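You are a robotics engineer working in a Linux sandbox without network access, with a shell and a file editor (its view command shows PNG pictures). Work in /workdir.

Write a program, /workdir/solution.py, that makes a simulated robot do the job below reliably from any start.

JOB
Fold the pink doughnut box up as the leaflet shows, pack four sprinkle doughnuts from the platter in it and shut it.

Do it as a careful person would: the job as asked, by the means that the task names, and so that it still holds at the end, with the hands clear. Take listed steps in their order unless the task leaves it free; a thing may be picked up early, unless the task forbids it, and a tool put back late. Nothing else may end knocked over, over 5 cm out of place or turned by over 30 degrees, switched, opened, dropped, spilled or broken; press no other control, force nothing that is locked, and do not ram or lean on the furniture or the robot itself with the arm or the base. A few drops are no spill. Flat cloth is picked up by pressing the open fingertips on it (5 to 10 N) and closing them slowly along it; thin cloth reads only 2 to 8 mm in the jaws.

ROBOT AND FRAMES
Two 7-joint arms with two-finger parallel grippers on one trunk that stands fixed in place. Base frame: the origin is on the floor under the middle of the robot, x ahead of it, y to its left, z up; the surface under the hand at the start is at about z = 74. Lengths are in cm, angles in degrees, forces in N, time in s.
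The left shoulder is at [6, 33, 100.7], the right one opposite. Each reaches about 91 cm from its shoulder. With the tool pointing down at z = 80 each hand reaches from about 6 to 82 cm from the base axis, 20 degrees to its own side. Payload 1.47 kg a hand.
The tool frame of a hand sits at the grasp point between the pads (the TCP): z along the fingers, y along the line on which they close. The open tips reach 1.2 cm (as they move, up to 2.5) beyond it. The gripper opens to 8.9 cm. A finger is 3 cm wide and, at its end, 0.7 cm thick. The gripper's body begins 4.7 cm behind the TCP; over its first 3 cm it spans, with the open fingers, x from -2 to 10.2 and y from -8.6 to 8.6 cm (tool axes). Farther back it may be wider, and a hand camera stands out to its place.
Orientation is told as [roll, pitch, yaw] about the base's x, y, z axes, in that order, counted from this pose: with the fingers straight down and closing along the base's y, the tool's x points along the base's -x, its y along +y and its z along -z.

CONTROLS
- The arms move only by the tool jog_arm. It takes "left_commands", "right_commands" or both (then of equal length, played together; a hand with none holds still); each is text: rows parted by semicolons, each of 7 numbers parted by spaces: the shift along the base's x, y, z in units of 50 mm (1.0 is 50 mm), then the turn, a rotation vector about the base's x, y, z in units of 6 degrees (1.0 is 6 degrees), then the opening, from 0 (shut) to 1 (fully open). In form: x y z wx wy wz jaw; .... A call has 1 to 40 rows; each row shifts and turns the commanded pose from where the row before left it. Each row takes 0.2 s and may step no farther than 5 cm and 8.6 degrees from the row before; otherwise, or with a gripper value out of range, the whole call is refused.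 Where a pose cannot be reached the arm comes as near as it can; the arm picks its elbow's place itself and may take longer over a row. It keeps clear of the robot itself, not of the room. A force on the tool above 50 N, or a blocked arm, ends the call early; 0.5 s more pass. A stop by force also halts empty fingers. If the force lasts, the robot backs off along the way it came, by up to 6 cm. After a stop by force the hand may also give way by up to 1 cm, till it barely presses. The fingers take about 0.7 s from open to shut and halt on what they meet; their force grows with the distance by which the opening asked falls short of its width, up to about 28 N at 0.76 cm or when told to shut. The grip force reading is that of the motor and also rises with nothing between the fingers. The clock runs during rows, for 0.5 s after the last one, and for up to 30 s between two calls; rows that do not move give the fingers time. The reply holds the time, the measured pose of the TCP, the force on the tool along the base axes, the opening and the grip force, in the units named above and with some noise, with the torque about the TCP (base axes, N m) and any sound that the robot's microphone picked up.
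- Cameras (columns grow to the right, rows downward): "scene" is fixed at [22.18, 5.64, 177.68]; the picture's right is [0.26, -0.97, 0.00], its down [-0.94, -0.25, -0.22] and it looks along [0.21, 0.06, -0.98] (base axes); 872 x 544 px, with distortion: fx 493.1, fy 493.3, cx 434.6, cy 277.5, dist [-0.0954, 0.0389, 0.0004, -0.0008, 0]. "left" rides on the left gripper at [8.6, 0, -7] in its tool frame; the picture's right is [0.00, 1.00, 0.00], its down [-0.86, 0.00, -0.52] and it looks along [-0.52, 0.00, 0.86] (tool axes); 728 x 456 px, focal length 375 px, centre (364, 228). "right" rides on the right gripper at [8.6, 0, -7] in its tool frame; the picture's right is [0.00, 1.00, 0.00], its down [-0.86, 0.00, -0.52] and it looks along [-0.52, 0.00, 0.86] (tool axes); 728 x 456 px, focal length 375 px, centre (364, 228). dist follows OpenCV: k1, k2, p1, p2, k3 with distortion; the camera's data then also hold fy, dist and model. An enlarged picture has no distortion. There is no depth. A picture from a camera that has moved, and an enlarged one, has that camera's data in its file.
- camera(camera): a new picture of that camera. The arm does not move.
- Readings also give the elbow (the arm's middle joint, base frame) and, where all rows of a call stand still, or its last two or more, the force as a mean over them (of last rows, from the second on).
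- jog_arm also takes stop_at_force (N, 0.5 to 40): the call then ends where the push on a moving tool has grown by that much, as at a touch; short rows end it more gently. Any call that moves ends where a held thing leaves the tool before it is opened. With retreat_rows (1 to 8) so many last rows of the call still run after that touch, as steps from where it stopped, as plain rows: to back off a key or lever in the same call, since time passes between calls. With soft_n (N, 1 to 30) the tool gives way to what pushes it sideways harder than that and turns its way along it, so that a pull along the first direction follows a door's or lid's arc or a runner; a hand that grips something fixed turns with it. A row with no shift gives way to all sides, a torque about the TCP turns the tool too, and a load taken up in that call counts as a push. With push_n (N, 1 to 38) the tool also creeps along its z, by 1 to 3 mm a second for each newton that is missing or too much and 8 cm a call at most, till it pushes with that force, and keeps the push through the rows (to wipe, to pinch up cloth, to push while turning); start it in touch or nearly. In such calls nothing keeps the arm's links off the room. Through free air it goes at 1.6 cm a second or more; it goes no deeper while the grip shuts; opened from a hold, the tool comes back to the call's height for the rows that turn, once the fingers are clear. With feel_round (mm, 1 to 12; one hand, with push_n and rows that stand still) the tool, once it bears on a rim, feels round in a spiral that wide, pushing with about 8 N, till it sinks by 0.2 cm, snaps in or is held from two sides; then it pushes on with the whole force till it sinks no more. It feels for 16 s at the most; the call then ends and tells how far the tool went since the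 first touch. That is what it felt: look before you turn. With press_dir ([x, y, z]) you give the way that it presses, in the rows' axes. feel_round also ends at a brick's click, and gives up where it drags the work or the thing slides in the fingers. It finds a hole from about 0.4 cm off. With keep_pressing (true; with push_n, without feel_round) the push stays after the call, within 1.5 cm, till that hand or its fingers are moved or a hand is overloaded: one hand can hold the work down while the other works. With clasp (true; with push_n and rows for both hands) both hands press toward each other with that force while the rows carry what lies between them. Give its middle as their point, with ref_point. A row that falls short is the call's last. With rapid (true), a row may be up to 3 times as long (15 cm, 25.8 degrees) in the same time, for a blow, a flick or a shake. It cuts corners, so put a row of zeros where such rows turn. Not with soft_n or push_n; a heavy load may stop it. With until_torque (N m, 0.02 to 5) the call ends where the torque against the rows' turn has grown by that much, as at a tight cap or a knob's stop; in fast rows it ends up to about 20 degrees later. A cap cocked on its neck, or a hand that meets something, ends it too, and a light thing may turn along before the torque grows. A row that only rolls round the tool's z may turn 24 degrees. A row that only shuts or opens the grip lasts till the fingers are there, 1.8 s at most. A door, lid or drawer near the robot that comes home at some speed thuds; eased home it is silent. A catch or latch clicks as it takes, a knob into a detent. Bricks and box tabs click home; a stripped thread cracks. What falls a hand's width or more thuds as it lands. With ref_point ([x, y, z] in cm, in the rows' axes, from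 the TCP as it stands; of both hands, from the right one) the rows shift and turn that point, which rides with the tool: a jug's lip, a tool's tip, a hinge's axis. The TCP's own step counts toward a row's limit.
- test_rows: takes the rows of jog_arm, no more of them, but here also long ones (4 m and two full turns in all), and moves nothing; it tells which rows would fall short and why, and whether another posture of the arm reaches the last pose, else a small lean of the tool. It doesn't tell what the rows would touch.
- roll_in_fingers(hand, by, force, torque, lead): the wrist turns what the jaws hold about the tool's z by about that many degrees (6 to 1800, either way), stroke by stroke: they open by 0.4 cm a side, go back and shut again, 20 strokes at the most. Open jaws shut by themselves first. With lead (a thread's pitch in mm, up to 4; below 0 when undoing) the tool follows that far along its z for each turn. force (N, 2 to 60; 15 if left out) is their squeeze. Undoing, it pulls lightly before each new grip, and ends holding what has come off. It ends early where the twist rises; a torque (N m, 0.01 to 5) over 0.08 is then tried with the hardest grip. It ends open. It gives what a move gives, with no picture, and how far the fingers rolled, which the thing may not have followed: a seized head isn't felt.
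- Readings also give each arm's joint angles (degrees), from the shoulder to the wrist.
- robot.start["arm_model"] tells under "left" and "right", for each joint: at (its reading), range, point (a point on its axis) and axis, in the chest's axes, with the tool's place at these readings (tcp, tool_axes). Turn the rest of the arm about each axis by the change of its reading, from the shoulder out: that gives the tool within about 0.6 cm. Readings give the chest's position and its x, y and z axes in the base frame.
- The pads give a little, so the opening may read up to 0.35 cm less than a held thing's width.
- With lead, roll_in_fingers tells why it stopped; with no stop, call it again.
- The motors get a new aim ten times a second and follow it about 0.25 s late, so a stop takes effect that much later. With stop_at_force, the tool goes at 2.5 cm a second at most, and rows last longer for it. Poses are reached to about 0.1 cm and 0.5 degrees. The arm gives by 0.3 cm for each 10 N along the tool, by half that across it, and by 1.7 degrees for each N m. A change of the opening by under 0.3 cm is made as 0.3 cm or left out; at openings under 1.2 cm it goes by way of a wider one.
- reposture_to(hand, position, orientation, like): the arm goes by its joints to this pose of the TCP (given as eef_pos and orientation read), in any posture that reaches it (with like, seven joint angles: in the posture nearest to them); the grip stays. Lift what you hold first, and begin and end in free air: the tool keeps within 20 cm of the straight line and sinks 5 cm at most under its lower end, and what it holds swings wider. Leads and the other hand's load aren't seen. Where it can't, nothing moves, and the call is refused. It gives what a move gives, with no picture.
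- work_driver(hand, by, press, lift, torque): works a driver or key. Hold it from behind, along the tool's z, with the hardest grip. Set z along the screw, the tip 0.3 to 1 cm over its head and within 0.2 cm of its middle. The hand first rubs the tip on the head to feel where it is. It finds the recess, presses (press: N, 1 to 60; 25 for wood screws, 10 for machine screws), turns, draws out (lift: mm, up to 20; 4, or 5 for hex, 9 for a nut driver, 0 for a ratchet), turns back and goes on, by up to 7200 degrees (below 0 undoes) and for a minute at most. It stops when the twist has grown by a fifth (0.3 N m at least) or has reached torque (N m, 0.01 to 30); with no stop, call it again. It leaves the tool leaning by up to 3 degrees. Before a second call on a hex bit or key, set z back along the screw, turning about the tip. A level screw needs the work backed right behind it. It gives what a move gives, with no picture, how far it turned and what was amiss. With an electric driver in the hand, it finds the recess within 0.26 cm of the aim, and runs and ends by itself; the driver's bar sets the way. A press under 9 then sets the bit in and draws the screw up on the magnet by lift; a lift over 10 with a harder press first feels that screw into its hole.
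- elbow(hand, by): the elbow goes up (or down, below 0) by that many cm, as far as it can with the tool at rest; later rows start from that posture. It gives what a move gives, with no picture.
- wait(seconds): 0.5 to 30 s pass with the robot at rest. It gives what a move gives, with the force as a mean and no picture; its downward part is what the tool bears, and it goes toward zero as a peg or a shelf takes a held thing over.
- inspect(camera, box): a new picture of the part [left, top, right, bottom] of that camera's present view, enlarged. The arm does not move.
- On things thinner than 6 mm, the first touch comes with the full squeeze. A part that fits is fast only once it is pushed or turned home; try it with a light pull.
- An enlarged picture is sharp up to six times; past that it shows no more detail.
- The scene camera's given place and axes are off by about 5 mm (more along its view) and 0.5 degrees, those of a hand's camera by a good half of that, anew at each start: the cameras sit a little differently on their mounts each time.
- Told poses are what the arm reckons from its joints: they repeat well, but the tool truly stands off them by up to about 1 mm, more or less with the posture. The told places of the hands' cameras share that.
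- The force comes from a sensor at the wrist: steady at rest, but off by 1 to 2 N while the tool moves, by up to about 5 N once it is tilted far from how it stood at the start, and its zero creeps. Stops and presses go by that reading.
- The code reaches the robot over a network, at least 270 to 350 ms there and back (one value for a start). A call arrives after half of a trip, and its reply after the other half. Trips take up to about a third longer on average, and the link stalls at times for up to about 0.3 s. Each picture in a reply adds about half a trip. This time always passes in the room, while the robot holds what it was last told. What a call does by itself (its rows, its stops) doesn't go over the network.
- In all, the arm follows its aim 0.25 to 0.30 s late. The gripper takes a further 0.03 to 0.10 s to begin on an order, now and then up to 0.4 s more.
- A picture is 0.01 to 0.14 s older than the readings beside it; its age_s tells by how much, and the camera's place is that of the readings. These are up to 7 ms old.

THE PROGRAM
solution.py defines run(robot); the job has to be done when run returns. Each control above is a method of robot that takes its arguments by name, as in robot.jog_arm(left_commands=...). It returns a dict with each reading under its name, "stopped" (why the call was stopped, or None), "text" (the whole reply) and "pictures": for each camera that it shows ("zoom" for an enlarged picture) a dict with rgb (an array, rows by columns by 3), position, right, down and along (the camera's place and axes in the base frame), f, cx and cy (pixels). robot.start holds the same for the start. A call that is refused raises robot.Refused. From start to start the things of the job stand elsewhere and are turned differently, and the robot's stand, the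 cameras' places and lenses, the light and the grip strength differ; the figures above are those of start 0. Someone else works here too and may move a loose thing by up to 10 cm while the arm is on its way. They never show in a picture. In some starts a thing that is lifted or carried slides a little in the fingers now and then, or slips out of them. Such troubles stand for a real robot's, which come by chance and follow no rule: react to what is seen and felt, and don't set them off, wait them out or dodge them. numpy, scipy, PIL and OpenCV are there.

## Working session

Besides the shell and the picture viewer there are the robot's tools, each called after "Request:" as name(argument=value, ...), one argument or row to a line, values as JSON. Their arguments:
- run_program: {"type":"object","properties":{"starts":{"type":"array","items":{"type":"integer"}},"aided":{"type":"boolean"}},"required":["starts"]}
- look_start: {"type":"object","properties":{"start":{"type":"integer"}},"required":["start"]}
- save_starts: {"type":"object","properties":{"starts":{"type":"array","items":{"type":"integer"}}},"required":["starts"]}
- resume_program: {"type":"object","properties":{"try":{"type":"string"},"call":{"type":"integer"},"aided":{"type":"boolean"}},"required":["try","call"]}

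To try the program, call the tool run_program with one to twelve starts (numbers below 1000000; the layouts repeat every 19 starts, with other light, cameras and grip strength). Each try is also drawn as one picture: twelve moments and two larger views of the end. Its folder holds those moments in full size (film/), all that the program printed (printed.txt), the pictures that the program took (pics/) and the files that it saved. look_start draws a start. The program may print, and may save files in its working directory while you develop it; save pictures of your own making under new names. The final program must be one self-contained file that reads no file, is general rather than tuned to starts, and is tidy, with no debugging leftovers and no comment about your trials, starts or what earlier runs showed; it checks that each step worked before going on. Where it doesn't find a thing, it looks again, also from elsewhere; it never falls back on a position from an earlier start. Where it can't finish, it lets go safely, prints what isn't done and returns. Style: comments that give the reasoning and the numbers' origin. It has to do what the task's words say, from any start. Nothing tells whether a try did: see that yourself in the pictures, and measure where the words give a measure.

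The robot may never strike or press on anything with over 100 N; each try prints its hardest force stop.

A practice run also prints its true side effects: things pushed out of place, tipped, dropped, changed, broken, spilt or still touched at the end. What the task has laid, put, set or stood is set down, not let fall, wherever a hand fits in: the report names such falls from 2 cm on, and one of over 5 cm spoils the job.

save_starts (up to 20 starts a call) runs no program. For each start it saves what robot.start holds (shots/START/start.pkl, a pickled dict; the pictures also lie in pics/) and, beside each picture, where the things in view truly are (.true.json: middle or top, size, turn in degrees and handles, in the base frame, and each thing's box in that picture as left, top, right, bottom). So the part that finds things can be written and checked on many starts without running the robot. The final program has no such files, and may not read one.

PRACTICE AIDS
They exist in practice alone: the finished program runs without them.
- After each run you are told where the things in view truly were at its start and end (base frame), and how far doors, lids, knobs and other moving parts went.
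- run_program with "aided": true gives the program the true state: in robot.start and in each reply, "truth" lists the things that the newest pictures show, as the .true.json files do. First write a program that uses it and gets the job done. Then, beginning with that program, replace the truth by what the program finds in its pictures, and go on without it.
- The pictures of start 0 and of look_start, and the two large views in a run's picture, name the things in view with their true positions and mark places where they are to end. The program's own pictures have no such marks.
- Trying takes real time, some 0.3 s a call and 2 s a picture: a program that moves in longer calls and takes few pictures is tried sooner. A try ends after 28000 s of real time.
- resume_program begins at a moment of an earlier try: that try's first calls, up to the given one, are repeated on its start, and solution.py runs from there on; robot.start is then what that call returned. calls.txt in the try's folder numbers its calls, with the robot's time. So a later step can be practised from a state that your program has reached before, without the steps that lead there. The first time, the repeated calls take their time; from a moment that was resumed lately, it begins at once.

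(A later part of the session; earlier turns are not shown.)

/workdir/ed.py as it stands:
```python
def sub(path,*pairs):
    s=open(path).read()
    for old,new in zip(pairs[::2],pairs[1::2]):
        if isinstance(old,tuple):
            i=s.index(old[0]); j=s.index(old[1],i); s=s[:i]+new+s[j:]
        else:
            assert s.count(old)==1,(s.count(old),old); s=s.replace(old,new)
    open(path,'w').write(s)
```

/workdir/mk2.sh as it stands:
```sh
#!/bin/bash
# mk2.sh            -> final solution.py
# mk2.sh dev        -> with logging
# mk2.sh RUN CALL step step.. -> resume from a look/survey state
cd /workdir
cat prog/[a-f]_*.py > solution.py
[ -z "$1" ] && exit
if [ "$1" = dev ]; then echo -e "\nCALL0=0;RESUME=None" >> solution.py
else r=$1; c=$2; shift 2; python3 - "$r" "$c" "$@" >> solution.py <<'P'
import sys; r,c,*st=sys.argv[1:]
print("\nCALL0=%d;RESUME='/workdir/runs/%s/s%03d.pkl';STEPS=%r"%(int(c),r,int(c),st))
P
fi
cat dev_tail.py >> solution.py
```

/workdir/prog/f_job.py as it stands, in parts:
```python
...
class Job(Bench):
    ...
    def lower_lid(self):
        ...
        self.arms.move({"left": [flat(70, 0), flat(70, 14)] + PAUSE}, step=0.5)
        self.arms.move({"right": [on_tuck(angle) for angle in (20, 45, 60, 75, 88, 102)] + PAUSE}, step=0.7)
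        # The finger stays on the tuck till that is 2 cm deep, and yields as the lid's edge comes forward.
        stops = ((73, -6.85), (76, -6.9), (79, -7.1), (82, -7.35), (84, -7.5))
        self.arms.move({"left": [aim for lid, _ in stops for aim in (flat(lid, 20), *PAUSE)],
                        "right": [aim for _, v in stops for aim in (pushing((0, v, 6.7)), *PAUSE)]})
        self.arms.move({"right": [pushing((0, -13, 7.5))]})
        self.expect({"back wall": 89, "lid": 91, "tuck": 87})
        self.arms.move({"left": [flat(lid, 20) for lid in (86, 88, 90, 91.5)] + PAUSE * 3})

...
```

```bash
cd /workdir && cat prog/d_vision.py prog/e_plan.py; cat dev_tail.py
```

```text
# ------------------------------------------------------------------------------------- seeing

def disc(radius):
    size = 2 * int(round(radius)) + 1
    return cv2.getStructuringElement(cv2.MORPH_ELLIPSE, (size, size))


def sample(image, pixels):
    """The image's values at these pixel positions; NaN outside it."""
    flat = np.asarray(pixels, np.float32).reshape(-1, pixels.shape[-2], 2)
    return cv2.remap(image, flat[..., 0], flat[..., 1], cv2.INTER_LINEAR, borderValue=np.nan).reshape(pixels.shape[:-1])


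class View:
    """A hand camera's picture, with its colours told apart."""

    def __init__(self, hand, picture, wood=None):
        self.hand = hand
        self.told = (np.array(picture["position"], float),
                     Rotation.from_matrix(np.transpose([picture[k] for k in ("right", "down", "along")])).as_matrix())
        self.f, self.centre = picture["f"], np.array([picture["cx"], picture["cy"]]) - 0.5
        self.mount(np.zeros(6))
        # Two shares of the brightness that shadows hardly change.  Against the wooden table, pink
        # card has 0.13 more magenta and white things have 0.12 less yellow, whatever the light's
        # cast; so both are counted from the wood as this camera sees it.  The 30 calms dark pixels.
        r, g, b = cv2.GaussianBlur(picture["rgb"].astype(np.float32), (0, 0), 0.7).transpose(2, 0, 1)
        total = r + g + b + 30
        magenta, yellow = (r + b - 2 * g) / total, (r - b) / total
        table = (yellow > 0.19) & (magenta < 0.06)
        self.wood = wood or ((np.median(magenta[table]), np.median(yellow[table])) if table.any() else (-0.01, 0.24))
        self.pink = (magenta - np.float32(self.wood[0])) / np.float32(0.13)
        self.yellow = (yellow - np.float32(self.wood[1])) / np.float32(0.12) + 1
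        # Wide black patches are fingers: what lies behind them is not known.
        black = ((total < 190) & (self.pink < 0.5)).astype(np.uint8)
        hidden = cv2.dilate(cv2.morphologyEx(black, cv2.MORPH_OPEN, disc(6)), disc(4)) > 0
        self.pink[hidden] = self.yellow[hidden] = np.nan

    def mount(self, error):
        """Apply the camera's mounting error: a shift and a turn, both in its own axes."""
        position, axes = self.told
        self.eye = position + axes @ error[:3]
        self.axes = axes @ Rotation.from_rotvec(error[3:], degrees=True).as_matrix()
        return self

    def project(self, points):
        local = (points - self.eye) @ self.axes
        return self.centre + self.f * local[..., :2] / np.maximum(local[..., 2:], 0.1)

    def rays(self, pixels):
        rays = np.c_[(pixels - self.centre) / self.f, np.ones(len(pixels))] @ self.axes.T
        return rays / np.linalg.norm(rays, axis=1, keepdims=True)

    def pink_edges(self, carton, among=None):
        """Rim points at which this view should show pink ending: their numbers, their pixels
        and the picture's direction from pink to not pink."""
        points, along = carton.rim(), carton.rim_along()
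        pixels = self.project(points)
        ids = np.flatnonzero(np.isfinite(sample(self.pink, pixels)) & (True if among is None else among))
        points, pixels = points[ids], pixels[ids]
        across = (self.project(points + 0.05 * along[ids]) - pixels)[:, ::-1] * (1, -1)
        across /= np.linalg.norm(across, axis=1, keepdims=True) + 1e-9
        probes = np.vstack([pixels + k * across for k in (-2.5, -0.4, 0.4, 2.5)])
        depth, pink = (a.reshape(4, -1) for a in carton.cast(self.eye, self.rays(probes)))
        sense = pink[0].astype(int) + pink[1] - pink[2] - pink[3]
        keep = (np.abs(sense) == 2) & (depth[1:3].min(0) > np.linalg.norm(points - self.eye, axis=1) - 0.5)
        return ids[keep], pixels[keep], across[keep] * np.sign(sense[keep])[:, None]

    def edge_offsets(self, pixels, across, reach):
        """How many pixels from each expected edge the nearest real one lies (inf: none within
        reach, NaN: hidden)."""
        steps = np.arange(-reach - 1, reach + 1.01, 0.5)
        level = sample(self.pink, pixels[:, None] + steps[:, None] * across[:, None]) - 0.5
        before, after = level[:, :-1], level[:, 1:]
        falls = (before > 0) & (after <= 0)
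        offsets = np.where(falls, steps[:-1] + 0.5 * before / np.where(falls, before - after, 1), np.inf)
        nearest = offsets[np.arange(len(offsets)), np.abs(offsets).argmin(1)]
        return np.where(np.isnan(level[:, np.abs(steps) <= 2]).any(1), np.nan, nearest)


def fit_edges(build, guess, spread, reaches):
    """Robust least squares that lays the model's pink edges on those of the pictures.

    build(x) gives the carton and its views for the parameters x; spread says how far each of
    them may be off the guess.  Each round searches less far (reaches, in pixels)."""
    x, spread = np.array(guess, float), np.asarray(spread, float)
    for reach in reaches:
        carton, views = build(x)
        marks = []
        for view in views:
            ids, pixels, across = view.pink_edges(carton)
            offsets = view.edge_offsets(pixels, across, reach) if len(ids) else np.zeros(0)
            found = np.isfinite(offsets)
            marks.append((ids[found], across[found], (pixels * across).sum(1)[found] + offsets[found]))

        def misses(x):
            carton, views = build(x)
            rim = carton.rim()
            return np.concatenate([(view.project(rim[ids]) * across).sum(1) - seen
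                                   for view, (ids, across, seen) in zip(views, marks)])
        miss = misses(x)
        slopes = np.transpose([(misses(x + 0.01 * unit) - miss) / 0.01 for unit in np.eye(len(x))])
        step = np.zeros(len(x))
        for _ in range(6):
            weighed = slopes.T / (1 + ((miss + slopes @ step) / (0.25 * reach)) ** 2)
            step = -np.linalg.solve(weighed @ slopes + np.diag(spread ** -2), weighed @ miss + (x - guess) / spread ** 2)
        x += step
    return x


def fit_carton(views, carton, loose=(), reaches=(20, 12, 6, 3, 3)):
    """The carton's place, and the angles of the loose creases, from a near guess."""
    def build(x):
        return Carton(x[:3], carton.bends | dict(zip(loose, x[3:]))), views
    guess = np.r_[carton.place, [carton.bends[name] for name in loose]]
    return build(fit_edges(build, guess, [2, 2, 5] + [5] * len(loose), reaches))[0]


def count_edges(views, carton, names, within):
    """How many of these panels' expected edge points the pictures show within so many pixels,
    and how many they should show."""
    among = np.isin(RIM_PANEL, [list(PANELS).index(name) for name in names])
    hits = total = 0
    for view in views:
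        ids, pixels, across = view.pink_edges(carton, among)
        if len(ids):
            offsets = view.edge_offsets(pixels, across, within)
            hits, total = hits + (np.abs(offsets) < within).sum(), total + (~np.isnan(offsets)).sum()
    return hits, total


def agreement(views, carton, names=PANELS, within=2):
    hits, total = count_edges(views, carton, names, within)
    return hits / (total + 2)


def measure(views, carton, loose):
    """The carton's place and the angles of the loose creases.  Where a flap is not about where
    it was expected, all angles are tried for it and for the panels that it carries."""
    carton = fit_carton(views, fit_carton(views, carton), loose)
    for name in (name for name in PANELS if name in loose):
        if agreement(views, carton, [name]) < 0.6:
            def score(angle):
                hits, total = count_edges(views, carton.bent({name: angle}), family(name), 3)
                return hits - 0.25 * total
            angles = [carton.bends[name], *range(-84 if "ear" in name else 0, 125, 4)]
            carton = fit_carton(views, carton.bent({name: max(angles, key=score)}), loose, (6, 3, 3))
    return carton


def fit_mounts(views, carton):
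    """Each hand camera's mounting error, from views of the resting blank from several sides.

    The error turns with the hand while the blank stays, which tells the two apart.  The spreads
    are those that the cameras are said to have."""
    def build(x):
        errors = dict(zip(HANDS, x[3:].reshape(2, 6)))
        return carton.moved(x[:3]), [view.mount(errors[view.hand]) for view in views]
    x = fit_edges(build, np.r_[carton.place, np.zeros(12)], [2, 2, 5] + [0.3] * 12, (16, 10, 5, 3, 3))
    return build(x)[0], dict(zip(HANDS, x[3:].reshape(2, 6)))


class Plan:
    """A patch of the table seen from straight above: rows run along x, columns along y."""

    def __init__(self, corner, size, cell):
        self.corner, self.cell = np.array(corner, float), cell
        self.shape = tuple(int(length / cell) for length in size)
        self.points = self.corner + cell * np.indices(self.shape).transpose(1, 2, 0)

    def cells(self, points):
        """Where points of the base frame lie in a layer, as OpenCV's (column, row)."""
        return ((points[..., :2] - self.corner) / self.cell)[..., ::-1]

    def layer(self, view, image, height):
        """The view's image laid onto the level plane at this height above the table."""
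        return sample(image, view.project(np.dstack([self.points, np.full(self.shape, TABLE + height)])))


WORKTOP = Plan((0, -60), (105, 145), 0.5)


def footprint(plan, carton):
    """The cells that the box covers."""
    cover = np.zeros(plan.shape, np.uint8)
    for name, (R, t) in carton.frames().items():
        corners = np.round(plan.cells(PANELS[name].corners @ R.T + t) * 16).astype(np.int32)
        cv2.fillConvexPoly(cover, corners, 1, shift=4)
    return cover


def search_carton(views, bends, yaws):
    """The place at which the box's footprint best covers pink, with no pink round it."""
    layers = np.array([WORKTOP.layer(view, view.pink, CARD) for view in views])
    pink = np.nansum(2 * layers.clip(0, 1) - 1, 0) / np.maximum(1, np.isfinite(layers).sum(0))
    around = Plan((-37, -37), (74.5, 74.5), WORKTOP.cell)
    half = around.shape[0] // 2
    pink = np.pad(pink.astype(np.float32), half)
    best = (-np.inf, None)
    for yaw in yaws:
        cover = footprint(around, Carton((0, 0, yaw), bends))
        template = 2.0 * cover - cv2.dilate(cover, disc(5))
        _, score, _, (column, row) = cv2.minMaxLoc(cv2.matchTemplate(pink, template.astype(np.float32), cv2.TM_CCORR))
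        best = max(best, (score, (*WORKTOP.points[min(row, WORKTOP.shape[0] - 1), min(column, WORKTOP.shape[1] - 1)], yaw)))
    return Carton(best[1], bends)


class Room:
    """What the survey shows of the table: its near edge and the distance to all that stands on it."""

    def __init__(self, views, carton):
        layers = np.array([WORKTOP.layer(view, np.maximum(view.yellow, view.pink), 0) for view in views])
        seen = np.isfinite(layers).any(0)
        own = cv2.dilate(footprint(WORKTOP, carton), disc(1)) > 0
        # Bare wood in every view that shows the spot.  Opening and closing drop specks and the
        # box's own cut edges; doughnuts and the leaflet's pink drawings are islands apart.
        free = ((seen & ~(layers < 0.5).any(0)) | own).astype(np.uint8)
        free = cv2.morphologyEx(free | (self.near_box(carton, views) & seen), cv2.MORPH_OPEN, disc(2))
        labels = cv2.connectedComponents(free)[1]
        free = labels == np.bincount(labels[own]).argmax()
        x = WORKTOP.points[:, 0, 0]
        first = free.argmax(0)
        ends = free.any(0) & seen[np.maximum(first - 2, 0), np.arange(len(first))]
        self.edge = float(np.median(x[first[ends]])) if ends.any() else float(x[first[free.any(0)]].min())
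        blocked = cv2.morphologyEx((seen & ~free & (x[:, None] > self.edge + 2)).astype(np.uint8), cv2.MORPH_OPEN, disc(2))
        self.distance = WORKTOP.cell * (cv2.distanceTransform(1 - blocked, cv2.DIST_L2, 5)
                                        - cv2.distanceTransform(blocked, cv2.DIST_L2, 5))

    @staticmethod
    def near_box(carton, views):
        """The cells that the box's raised flaps hide from any of the views."""
        cover = np.zeros(WORKTOP.shape, np.uint8)
        rim = carton.rim()
        rim = rim[rim[:, 2] > TABLE + 1]
        for view in views:
            shadow = view.eye + (rim - view.eye) * ((view.eye[2] - TABLE) / (view.eye[2] - rim[:, 2:]))
            for column, row in np.round(WORKTOP.cells(shadow)).astype(int):
                cv2.circle(cover, (int(column), int(row)), 1, 1, -1)
        return cover

    def clearance(self, points):
        cells = np.round(WORKTOP.cells(points)).astype(int)
        return self.distance[cells[..., 1].clip(0, WORKTOP.shape[0] - 1), cells[..., 0].clip(0, WORKTOP.shape[1] - 1)]


DOUGHNUT_RADIUS = 2.42
DOUGHNUT_MIDDLE = 1.7                  # above the table, when it lies on the platter


def dough(view):
    """1 where the picture shows doughnut, 0 elsewhere: their yellow reads 1.8, wood's 1.3 at most."""
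    return np.clip((view.yellow - 1.25) / 0.25, 0, 1)


def find_doughnuts(views):
    """The middles (x, y) of the doughnuts that the views show whole, the best seen first."""
    found = []
    for view in views:
        plan = Plan(view.eye[:2] - 45, (90, 90), 0.15)
        layer = plan.layer(view, dough(view), DOUGHNUT_MIDDLE)
        layer, seen = np.nan_to_num(layer), np.isfinite(layer).astype(np.float32)
        kernel = disc(DOUGHNUT_RADIUS / plan.cell).astype(np.float32)
        share, whole = (cv2.filter2D(image, -1, kernel / kernel.sum()) for image in (layer, seen))
        while share.max() > 0.55:
            row, column = np.unravel_index(share.argmax(), share.shape)
            spot = plan.points[row, column]
            for _ in range(3):
                weight = layer * (np.linalg.norm(plan.points - spot, axis=2) < DOUGHNUT_RADIUS + 0.4)
                spot = np.tensordot(weight, plan.points, 2) / weight.sum()
            if whole[row, column] > 0.9:
                found.append((np.linalg.norm(spot - view.eye[:2]), spot))
            cv2.circle(share, (int(column), int(row)), int(3.6 / plan.cell), 0, -1)
    spots = []
    for _, spot in sorted(found, key=lambda item: item[0]):
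        if all(np.linalg.norm(spot - other) > 3 for other in spots):
            spots.append(spot)
    return spots


# ----------------------------------------------------------------- where the hands and box stand

# A hand's place on the box: the spot (u, v) of its tip and its axes, both in the box's frame.  The
# two hands lean away from each other and turn their cameras away from each other's fingers.
Post = namedtuple("Post", "hand spot axes")
# A flat flap: a point of its crease, the worker at its free edge, and the hand that holds the blank
# in line with the worker's push so that it does not turn.  At the end of its stroke the worker
# leans back by so many degrees, to stay off the flap's face and off the holder.
Flap = namedtuple("Flap", "crease worker holder lean_back")
FLAPS = {
    "far side": Flap((SIDE_U, 0), Post("left", (SIDE_EDGE, 0), tool(90, 0, 20)),
                     Post("right", (-4, 0), tool(-90, -22, -12)), 15),
    "near side": Flap((-SIDE_U, 0), Post("right", (-SIDE_EDGE, 0), tool(-90, 0, -20)),
                      Post("left", (4, 0), tool(180, 11, 15)), 27),
    "front wall": Flap((-4.2, -WALL_V), Post("right", (-4.2, -19.15), tool(-180, -10)),     # by a tab's end
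                       Post("left", (0, 4), tool(270, 0, 15)), 0),
    "far wing": Flap((LID_U, 21), Post("left", (WING_EDGE, 21), tool(270, 0, 15)),
                     Post("right", (-2.5, 21), tool(-20, -8, -25)), 15),
    "near wing": Flap((-LID_U, 21), Post("right", (-WING_EDGE, 21), tool(-90, 0, -20)),
                      Post("left", (2.5, 21), tool(180, 15, 15)), 27),
    "tuck": Flap((0, TUCK_V), Post("left", (0, TUCK_V + TUCK), tool(180)),
                 Post("right", (0, 18), tool(-160, 0, -25)), 15),
}
# For the ears at each end of the sides: the sign of v, the worker and the holder.
EARS = {"back": (1, Post("left", (0, 12), tool(90, 0, 5)), Post("right", (0, -13), tool(-90, 0, -20))),
        "front": (-1, Post("right", (0, -9), tool(-90, 0, -5)), Post("left", (0, 18), tool(90, 0, 20)))}
# To slide the box: each hand's axes (in the base frame, since it does not turn with the box) and
# the panels on whose middle line it may bear, the longest lever first.
SLIDERS = {"left": (tool(270, 0, 10), (("tuck", 30.5), ("lid", 26.5), ("lid", 21))),
           "right": (tool(-90, 0, -10), (("front wall", -10.7), ("front wall", -5), ("floor", 0)))}
WALL_HOLDER, WALL_HEIGHT = Post("right", (0, -7.75), tool(-180, 0, -35)), WALL + CARD
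# The doughnuts' places, 1.5 cm apart, each with the yaw at which the open fingers fit beside it.
SLOTS = [((3.15, 3.3), -135), ((-3.15, 3.3), -45), ((3.15, -3.0), -45), ((-3.15, -3.0), -135)]
BODY_CLEAR = 13                        # tips at this height pass over the tray, the platter and the flaps
LID_CLEAR = 24                         # and at this one over the raised lid
EASE = 12                              # the lean that a hand may add for reach, where leaning does no harm

# What the box's place must allow: these flaps, and these further posts with their cm of slack
# (the wrist comes 5.5 cm nearer with the full added lean).
Stage = namedtuple("Stage", "flaps posts")
TRAY_STAGE = Stage(("far side", "near side", "front wall"),
                   [(worker._replace(spot=(u, worker.spot[1])), 5.5) for _, worker, _ in EARS.values() for u in (-12, 12)])
LID_STAGE = Stage(("far wing", "near wing", "tuck"), [(Post("right", spot, tool(0)), 0) for spot, _ in SLOTS])


def placed(places, spots):
    """Where these spots (u, v) of the box lie with the box at each of the places (x, y, yaw)."""
    places, spots = np.asarray(places, float)[..., None, :], np.asarray(spots, float)
    c, s = cos_sin(places[..., 2])
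    x = places[..., 0] + c * spots[:, 0] - s * spots[:, 1]
    y = places[..., 1] + s * spots[:, 0] + c * spots[:, 1]
    return np.stack([x, y, np.full_like(x, TABLE)], -1)


def awkwardness(places, carton, room, stage):
    """The sum of the squares of the cm by which each place lacks room or reach for the stage."""
    outline = carton.to_box(carton.rim()[::6])[:, :2]
    fingers, posts = [], list(stage.posts)
    for flap in (FLAPS[name] for name in stage.flaps):
        outward = np.sign(np.subtract(flap.worker.spot, flap.crease))
        fingers += [flap.worker.spot + 2.3 * outward + k * outward[::-1] for k in (-3, 0, 3)]
        posts += [(flap.worker, 0), (flap.holder, 4)]
    fingers = placed(places, fingers)
    lacks = [2.0 - room.clearance(placed(places, outline)).min(-1), 1.5 - room.clearance(fingers).min(-1),
             room.edge + 0.5 - fingers[..., 0].min(-1)]
    lacks += [overreach(post.hand, placed(places, [post.spot])[:, 0] + height * UP, post.axes) - slack
              for post, slack in posts for height in (0, BODY_CLEAR)]
    return (np.maximum(0, lacks) ** 2).sum(0)


def best_place(carton, room, stage):
    """A place that suits the stage, not far off and toward the middle of the arms' common reach.
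    Beyond 8 degrees of yaw the wrists run out of turn."""
    places = np.stack(np.meshgrid(np.arange(36, 62), np.arange(-10, 38), np.arange(-8, 9, 4)), -1).reshape(-1, 3)
    places = np.vstack([places, (*carton.place[:2], np.clip(carton.place[2], -8, 8))])
    distance = np.linalg.norm((places - carton.place) * (1, 1, 0.2), axis=1)
    off_middle = np.linalg.norm((places - (47, 17, 0)) * (1, 0.6, 0.5), axis=1)
    return places[(awkwardness(places, carton, room, stage) + 0.02 * distance + 0.004 * off_middle ** 2).argmin()]


def slide_path(carton, room, goal):
    """Places on a way to the goal that keeps the box off other things: two legs with the best bend."""
    outline = carton.to_box(carton.rim()[::6])[:, :2]
    shifts = np.stack(np.meshgrid(np.arange(-12, 13, 3), np.arange(-12, 13, 3), (-0.5, 0, 0.5)), -1).reshape(-1, 1, 3)
    bend = (carton.place + goal) / 2 + shifts * (1, 1, goal[2] - carton.place[2])
    k = np.linspace(0, 1, 16)[1:, None]
    paths = np.concatenate([carton.place + k * (bend - carton.place), bend + k * (goal - bend)], 1)
    lack = np.maximum(0, 1.0 - room.clearance(placed(paths, outline)).min(-1))
    overhang = np.maximum(0, room.edge + 6 - paths[..., 0])
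    cost = (lack ** 2 + overhang ** 2).sum(1) + 0.1 * np.linalg.norm(shifts[:, 0], axis=1)
    return paths[cost.argmin()]


def slide_post(hand, carton, room, path):
    """The hand's first post that lies flat, on the table and within reach all along the path."""
    upright, choices = SLIDERS[hand]
    for panel, v in choices:
        track = placed([carton.place, *path], [(0, v)])[:, 0]
        tips = np.vstack([track, track[0] + BODY_CLEAR * UP])
        axes = eased(hand, tips, upright, 26)
        if carton.bends[panel] < 5 and track[:, 0].min() > room.edge + 2 and overreach(hand, tips, axes).max() < 0.5:
            break
    return Post(hand, (0, v), carton.axes.T @ axes)


def grasp_yaw(spot, others, carton):
    """The right hand's yaw at which its open fingers best clear other doughnuts and the box's walls.

    Over this range of yaws the camera stays on the robot's side, away from the leaflet."""
    fingers = np.array([(x, side * y, 0) for side in (-1, 1) for x, y in ((-1.5, 3.5), (0, 4.1), (1.5, 3.5), (0, 2.9))])

    def cost(yaw):
        points = np.r_[spot, TABLE] + fingers @ tool(yaw).T
        gaps = [np.abs((np.abs(carton.to_box(points)[:, :2]) - 7.7).max(1)).min() - 0.3]
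        gaps += [np.linalg.norm(points[:, :2] - other, axis=1).min() - DOUGHNUT_RADIUS for other in others]
        return max(0, 1.2 - min(gaps)) + 0.001 * abs(yaw + 70)
    return min(range(-150, 1, 15), key=cost)


# ---- dev only
import pickle, time, os, traceback
np.set_printoptions(suppress=True,precision=2,linewidth=200)
TN={'near side':'left side','far side':'right side','near front ear':'left front ear','far front ear':'right front ear','near back ear':'left back ear','far back ear':'right back ear','near wing':'left lid wing','far wing':'right lid wing','tuck':'lid flap'}
SH={'near side':'NS','far side':'FS','near front ear':'NFE','far front ear':'FFE','near back ear':'NBE','far back ear':'FBE','near wing':'NW','far wing':'FWi','tuck':'TU','front wall':'FW','wall top':'WT','inner wall':'IW','back wall':'BW','lid':'LID'}
class Spy:
    def __init__(s,robot):
        s.r=robot; s.T={}; s.n=CALL0; s.log=open('log.txt','w'); s.last={}; s.start=robot.start; s.Refused=robot.Refused; s.upd(robot.start); s.pics=[]; s.dn=[]
        if 'arm_model' not in s.start: s.start=dict(s.start,arm_model=pickle.load(open('/workdir/shots/3/start.pkl','rb'))['arm_model'])
    def upd(s,r):
        for t in r.get('truth',[]): s.T[t['name'].replace('pink doughnut box ','')]=t
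        s.dn=[t['centre'] for t in r.get('truth',[]) if t['name']=='sprinkle doughnut']
    def bends(s): return {n:s.T.get(TN.get(n,n),{}).get('now',0) for n in SH}
    def __getattr__(s,name):
        def call(**kw):
            import sys
            f=sys._getframe(1); who=[]
            while f and len(who)<3:
                if f.f_code.co_name not in('move','<listcomp>','<lambda>','act','until','wrapped'): who.append(f.f_code.co_name)
                f=f.f_back
            r=getattr(s.r,name)(**kw); s.n+=1; s.upd(r); out='%d %s'%(s.n,'<'.join(who))
            if name=='camera':
                p=dict(r['pictures'][kw['camera']]); p['rgb']=cv2.imencode('.png',p['rgb'])[1]
                pickle.dump(dict(n=s.n,hand=kw['camera'],pic=p,truth=dict(s.T),who=who),open('v%03d.pkl'%s.n,'wb'))
            elif JOB and JOB[0].carton:
                c=JOB[0].carton
                for h in HANDS:
                    if h+'_commands' in kw:
                        R=Rotation.from_euler('xyz',r[h+'_orientation'],degrees=True).as_matrix()@DOWN
                        out+=' %s%s F%s w%.1f'%(h[0],c.to_box(r[h+'_eef_pos']+R@tip_at(r[h+'_gripper_width'])).round(2 if 'edge' in who[0] or 'lift' in who[0] else 1),(r[h+'_contact_force']@c.axes).round(0),r[h+'_gripper_width'])
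                        if r[h+'_finger_force']>0.6 and r[h+'_gripper_width']>.2: out+=' g%.1f'%r[h+'_finger_force']
                    elif np.linalg.norm(r[h+'_contact_force'])>5: out+=' (%sF%s)'%(h[0],(r[h+'_contact_force']@c.axes).round(0))
            if name=='jog_arm' and (who[0]=='hold' or 'meet' in r['text'] or 'limit' in str(r['stopped'])):
                print('J',s.n,*[h[0]+str(np.round(r[h+'_joint angles']).astype(int))+str(np.round(r[h+'_elbow']).astype(int)) for h in HANDS],file=s.log)
            b=s.T.get('pink doughnut box')
            now={SH[k]:round(v) for k,v in s.bends().items()}
            if b: now['box']=(*b['centre'][:2],b['yaw'],b['tilt'])
            out+=' '+' '.join('%s%s'%(k,v) for k,v in now.items() if v!=s.last.get(k,0) and (k!='box' or 'box' not in s.last or np.abs(np.subtract(v,s.last[k])).max()>.15))
            if 'box' in now and 'box' in s.last and np.abs(np.subtract(now['box'],s.last['box'])).max()<=.15: now['box']=s.last['box']
            s.last=now
            extra=[l[:110] for l in r['text'].split('\n') if name!='camera' and not l.startswith(('clock','stops so','left_','right_','chest','left joints allow','right joints allow'))]
            print(out.replace('. ',' ').replace('.]',']').replace('  ',' '),' | '.join(extra),file=s.log,flush=True)
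            return r
        return call
JOB=[]
def _wrap(name):
    f=getattr(Bench,name)
    def wrapped(self,*a,**k):
        r=f(self,*a,**k); s=self.robot; c=self.carton; tb=s.bends(); b=s.T.get('pink doughnut box')
        loose=a[0] if a else ()
        line='== %d %s %s'%(s.n,name,c.place.round(1))+(' err%s'%(c.place-[*b['centre'][:2],b['yaw']]).round(1) if b else '')
        line+=' '+' '.join('%s %.0f/%.0f'%(SH[n],c.bends[n],tb[n]) for n in loose)
        line+=' ag%.2f'%agreement(r,c) if r else ' edge%.1f dn%d'%(self.room.edge,len(self.doughnuts))
        print(line,file=s.log,flush=True)
        pickle.dump(dict(place=c.place,bends=c.bends,mounts=self.mounts,wood=self.wood,room=(self.room.edge,self.room.distance),doughnuts=self.doughnuts,headroom=self.headroom),open('s%03d.pkl'%s.n,'wb'))
        return r
    setattr(Bench,name,wrapped)
_wrap('look'); _wrap('survey')
_init=Bench.__init__
def _i(self,robot): _init(self,robot); JOB[:]=[self]
Bench.__init__=_i
_print=print
def print(*a,**k):
    _print(*a,**k)
    if 'file' not in k and JOB: _print('!!',*a,file=JOB[0].robot.log,flush=True)
_run=run
def run(robot):
    spy=Spy(robot); t=time.time()
    try:
        if not RESUME: _run(spy)
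        else:
            j=Job(spy); st=pickle.load(open(RESUME,'rb'))
            j.carton=Carton(st['place'],st['bends']); j.mounts=st['mounts']; j.wood=st['wood']; j.doughnuts=st['doughnuts']; j.headroom=st['headroom']
            j.room=Room.__new__(Room); j.room.edge,j.room.distance=st['room']
            for step in STEPS: eval('j.'+step+('' if '(' in step else '()'))
    except Exception: print(traceback.format_exc()[-700:])
    print('calls',spy.n,'real %.0f'%(time.time()-t),{SH[k]:round(v) for k,v in spy.bends().items()})
```

```bash
cd /workdir && grep -E '^(==|!!)' runs/058_start10/log.txt | tail -8; ./mk2.sh 058_start10 351 shut && tail -c 300 solution.py && python3 -c "import ast;ast.parse(open('/workdir/solution.py').read())"
```

```text
== 297 look [48.2 12.   0.7] err[-0.1  0.1 -0.3]  ag0.89
== 315 look [48.2 12.   0.6] err[-0.   0.1 -0.4]  ag0.91
== 333 look [48.1 11.9  0.6] err[-0.1  0.  -0.4]  ag0.90
== 351 look [48.2 11.9  0.7] err[-0.   0.  -0.3]  ag0.93
== 390 survey [48.2 14.2  0.3] err[-0.1  2.9  0.3] BW 132/50 LID 41/48 edge30.5 dn4
== 406 survey [48.3 14.2  0.1] err[-0.   2.9  0.1] BW 132/50 LID 41/48 edge30.5 dn4
!! Stopped, as the box does not look as it should.  Not done: shutting the lid
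!! calls 408 real 1789 {'NS': 91, 'FS': 90, 'NFE': 90, 'FFE': 90, 'NBE': 88, 'FBE': 87, 'NW': 92, 'FWi': 92, 'TU': 51, 'FW': 90, 'WT': 92, 'IW': 87, 'BW': 50, 'LID': 48}
oom=Room.__new__(Room); j.room.edge,j.room.distance=st['room']
            for step in STEPS: eval('j.'+step+('' if '(' in step else '()'))
    except Exception: print(traceback.format_exc()[-700:])
    print('calls',spy.n,'real %.0f'%(time.time()-t),{SH[k]:round(v) for k,v in spy.bends().items()})
```

Request:
resume_program(
  try="058_start10",
  call=351,
  aided=true,
)

```text
start 10: the program ran to its end; ended at 968 s after 23 calls; force stops 0; side effects: none; picture: runs/060_start10/film.png
truly, at the start (base frame, cm): pink doughnut box middle [58.6, 4.8, 74.1], turned 37.0 degrees; sprinkle doughnut middle [48.9, -36.5, 75.7], turned -71.0 degrees; pink doughnut box inside top [58.5, 4.9, 74.3], turned 37.0 degrees; sprinkle doughnut middle [52.9, -29.9, 75.7], turned 149.0 degrees; sprinkle doughnut middle [46.1, -25.8, 75.7], turned -141.0 degrees; sprinkle doughnut middle [42.2, -32.5, 75.7], turned -1.0 degrees; pink doughnut box left side middle [50.4, -1.4, 74.1], turned to -0.0 degrees (shut 90.0, open 0.0); pink doughnut box left back ear middle [44.0, 7.2, 74.1], turned to 0.0 degrees (shut 90.0, open 0.0); pink doughnut box left front ear middle [56.9, -10.0, 74.1], turned to -0.0 degrees (shut 90.0, open 0.0); pink doughnut box back wall middle [52.1, 13.3, 74.1], turned to -0.0 degrees (shut 90.0, open 0.0); pink doughnut box front wall middle [65.1, -3.8, 74.1], turned to -0.0 degrees (shut 90.0, open 0.0); pink doughnut box wall top middle [66.8, -6.1, 74.1], turned to -0.0 degrees (shut 90.0, open 0.0); pink doughnut box left lid wing middle [38.5,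 16.2, 74.1], turned to 0.0 degrees (shut 90.0, open 0.0); pink doughnut box right side middle [66.8, 10.9, 74.1], turned to -0.0 degrees (shut 90.0, open 0.0); pink doughnut box inner wall middle [68.5, -8.4, 74.1], turned to 0.0 degrees (shut 90.0, open 0.0); pink doughnut box lid middle [46.0, 21.5, 74.1], turned to 0.0 degrees (shut 90.0, open 0.0)
truly, at the end (base frame, cm): pink doughnut box inside top [48.1, 11.9, 74.3], turned 1.0 degrees; pink doughnut box wall top middle [48.2, 3.9, 79.2], turned to 92.1 degrees (shut 90.0, open 0.0); pink doughnut box front wall middle [48.2, 3.5, 76.7], turned to 89.5 degrees (shut 90.0, open 0.0); pink doughnut box inner wall middle [48.1, 4.3, 76.7], turned to 87.1 degrees (shut 90.0, open 0.0); pink doughnut box lid flap middle [48.1, 4.7, 76.6], turned to 85.2 degrees (shut 90.0, open 0.0); pink doughnut box lid middle [48.1, 12.4, 79.0], turned to 94.5 degrees (shut 90.0, open 0.0); pink doughnut box right lid wing middle [55.2, 12.3, 77.0], turned to 90.5 degrees (shut 90.0, open 0.0); pink doughnut box left lid wing middle [40.9, 12.1, 77.0], turned to 91.0 degrees (shut 90.0, open 0.0); pink doughnut box right side middle [55.7, 11.8, 76.7], turned to 90.0 degrees (shut 90.0, open 0.0); pink doughnut box left side middle [40.5, 11.6, 76.7], turned to 90.7 degrees (shut 90.0, open 0.0); pink doughnut box back wall middle [48.0, 20.0, 76.7], turned to 87.7 degrees (shut 90.0, open 0.0); platter middle [47.5, -31.2, 74.9], turned 149.0 degrees; leaflet middle [87.6, 6.9, 87.3], turned -91.0 degrees
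truly, parts that move: pink doughnut box left side turns from 90 (shut) to 0 (open) degrees: -0 at the start, -0 to 161.8 on the way, 90.7 at the end; pink doughnut box left back ear turns from 90 (shut) to 0 (open) degrees: 0 at the start, -78.9 to 90 on the way, 89.5 at the end; pink doughnut box left front ear turns from 90 (shut) to 0 (open) degrees: -0 at the start, -78.9 to 90.3 on the way, 89.6 at the end; pink doughnut box back wall turns from 90 (shut) to 0 (open) degrees: -0 at the start, -0.1 to 90.5 on the way, 87.7 at the end; pink doughnut box front wall turns from 90 (shut) to 0 (open) degrees: -0 at the start, -0.1 to 90.5 on the way, 89.5 at the end; pink doughnut box wall top turns from 90 (shut) to 0 (open) degrees: -0 at the start, -0 to 97.5 on the way, 92.1 at the end; pink doughnut box left lid wing turns from 90 (shut) to 0 (open) degrees: 0 at the start, 0 to 172 on the way, 91 at the end; pink doughnut box right side turns from 90 (shut) to 0 (open) degrees: -0 at the start, -0 to 161.3 on the way, 90 at the end
calls 374 real 156 {'NS': 91, 'FS': 90, 'NFE': 90, 'FFE': 90, 'NBE': 90, 'FBE': 90, 'NW': 91, 'FWi': 90, 'TU': 85, 'FW': 90, 'WT': 92, 'IW': 87, 'BW': 88, 'LID': 94}
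```

```bash
cd /workdir && cat runs/060_start10/log.txt | cut -c1-260
```

```text
352 travel<approach<stand_lid l[-0.1 33.2 25.9] F[0 0 0] w0.0 r[ 0 -8 15] F[ 0 -0 -0] w0.0 NS91 FS90 NFE90 FFE90 NBE88 FBE87 NW92 FWi92 TU66 FW90 WT92 IW87 box(48.2, 11.9, 1.0, 0) 
353 travel<approach<stand_lid l[-0.1 33.2 23.9] F[0 0 0] w0.0 r[ 0.1 -7.8 13 ] F[-0 -0 -0] w0.0  
354 view<approach<stand_lid  
355 view<approach<stand_lid  
356 lower<take_hold<stand_lid r[ 0.1 -7.2 6.7] F[-0 -0 -0] w0.0  
J 357 l[-27   6  -7 107  29  88  50][ 13  37 129] r[ 13  23  23 122  54  25 -16][ 21 -27 126]
357 hold<take_hold<stand_lid r[ 0.1 -7.3 5.6] F[ 2 0 12] w0.0  
358 lower<stand_lid<lower_lid l[-0.1 33.1 7.2] F[0 0 1] w0.0 (rF[ 2 0 12]) LID1 
359 stand_lid<lower_lid<shut l[-0.1 6.3 17.9] F[-0 1 0] w0.0 (rF[ 1 -0 12]) LID14 
360 lower_lid<shut<<module> l[-0  4.4 9.9] F[-1 2 6] w0.0 (rF[ 1 -0 12]) TU64 FW89 BW90 LID47 
361 lower_lid<shut<<module> r[ -0 -13.6  8.6] F[-1 -1 -0] w0.0 NBE90 FBE90 TU53 FW90 LID48 
362 lower_lid<shut<<module> l[-0.1 3.1 7.4] F[ 0 -0 2] w0.0 LID69 box(48.2, 11.6, 1.0, 0) 
363 view<lower_lid<shut  
364 view<lower_lid<shut  
365 lower_lid<shut<<module> l[-0.1 7.2 5.8] F[ 1 -2 15] w0.0 NBE89 FBE89 BW86 LID75 
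366 lower_lid<shut<<module> (lF[ 1 -0 15]) r[ 0.1 -7.5 6.5] F[ 1 -2 0] w0.0 TU96 LID76 box(48.2, 11.6, 0.0, 0) 
367 lower_lid<shut<<module> l[-0.1 6.9 5.5] F[ 2 -1 17] w0.0 r[ 0 -8.1 6.4] F[ 0 -0 0] w0.0 NBE90 NW91 TU91 FW89 BW87 LID88 
368 lower_lid<shut<<module> (lF[ 2 0 18]) r[ 0 -13.5  7.2] F[-0 0 0] w0.0 TU90 
369 lower_lid<shut<<module> l[-0.1 6.9 5.3] F[ 3 -2 16] w0.0 FBE90 TU85 FW90 BW88 LID94 
370 rise<part<look l[-0.2 7 24 ] F[ 0 0 -0] w0.0 r[ 0.1 -13.6 13 ] F[ 0 -0 -0] w0.0 FWi90 box(48.1, 11.7, 1.0, 0) 
371 travel<part<look l[-0.3 21.9 24 ] F[ 0 -0 -0] w0.0  
372 travel<raise_cameras<views_from l[-0 22.6 23.6] F[0 0 0] w0.0 r[ 0 -6.5 15.4] F[-0 -1 0] w0.0  
373 view<views_from<look  
374 view<views_from<look  
== 374 look [48.  11.8  0.8] err[-0.1  0.1 -0.2] BW 88/88 LID 92/94 TU 61/85 ag0.96
!! calls 374 real 156 {'NS': 91, 'FS': 90, 'NFE': 90, 'FFE': 90, 'NBE': 90, 'FBE': 90, 'NW': 91, 'FWi': 90, 'TU': 85, 'FW': 90, 'WT': 92, 'IW': 87, 'BW': 88, 'LID': 94}
```

View /workdir/runs/060_start10/film.png

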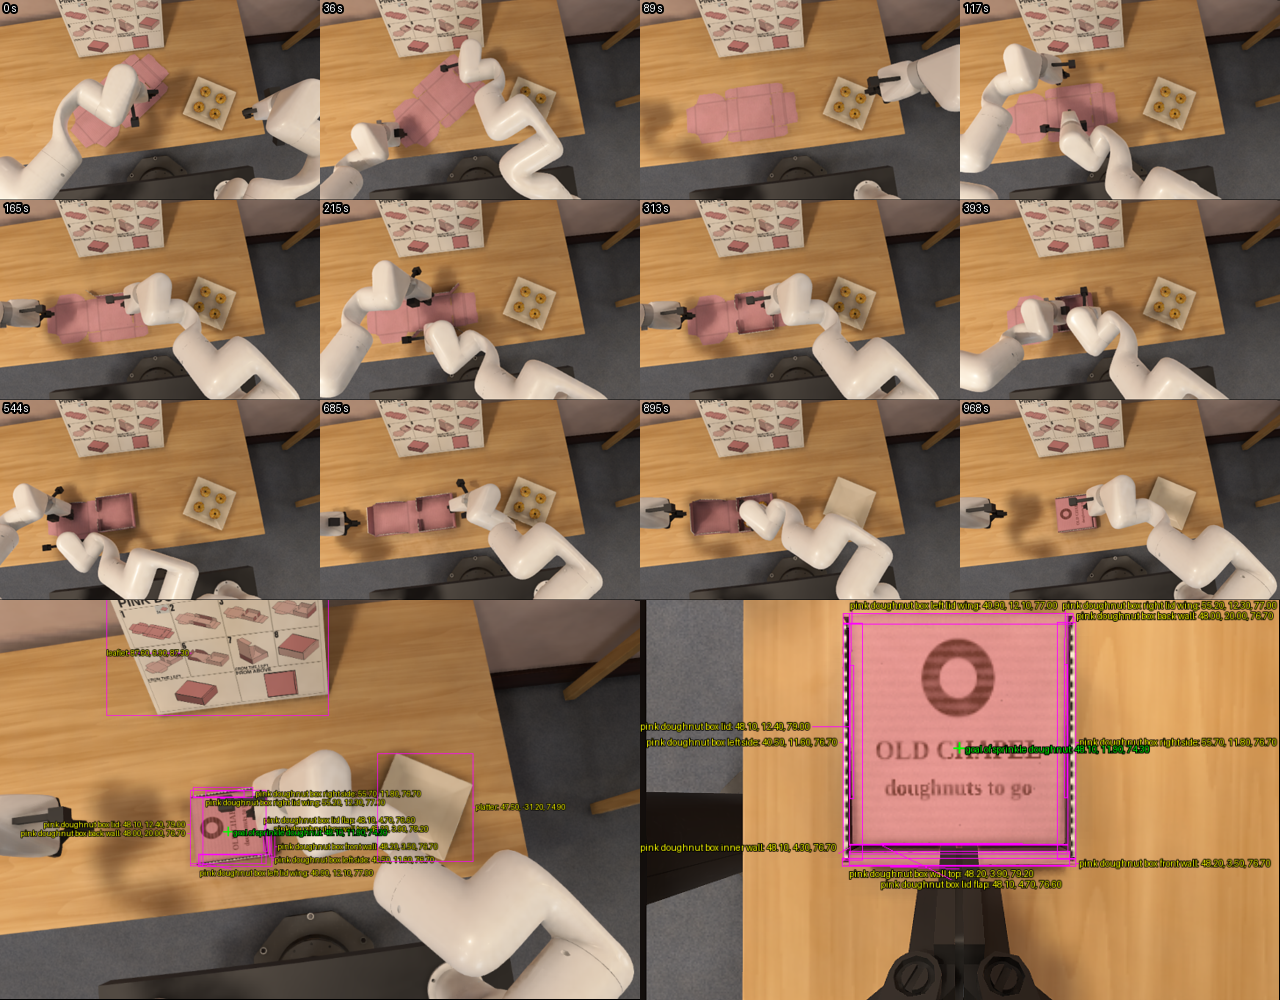

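```bash
cd /workdir && python3 - <<'E'
from ed import sub
sub('prog/f_job.py',"for lid in (86, 88, 90, 91.5)]","for lid in (86, 88, 89.5)]")
E
./mk2.sh dev && python3 -c "import ast;ast.parse(open('/workdir/solution.py').read())"
```

```text
(no output)
```

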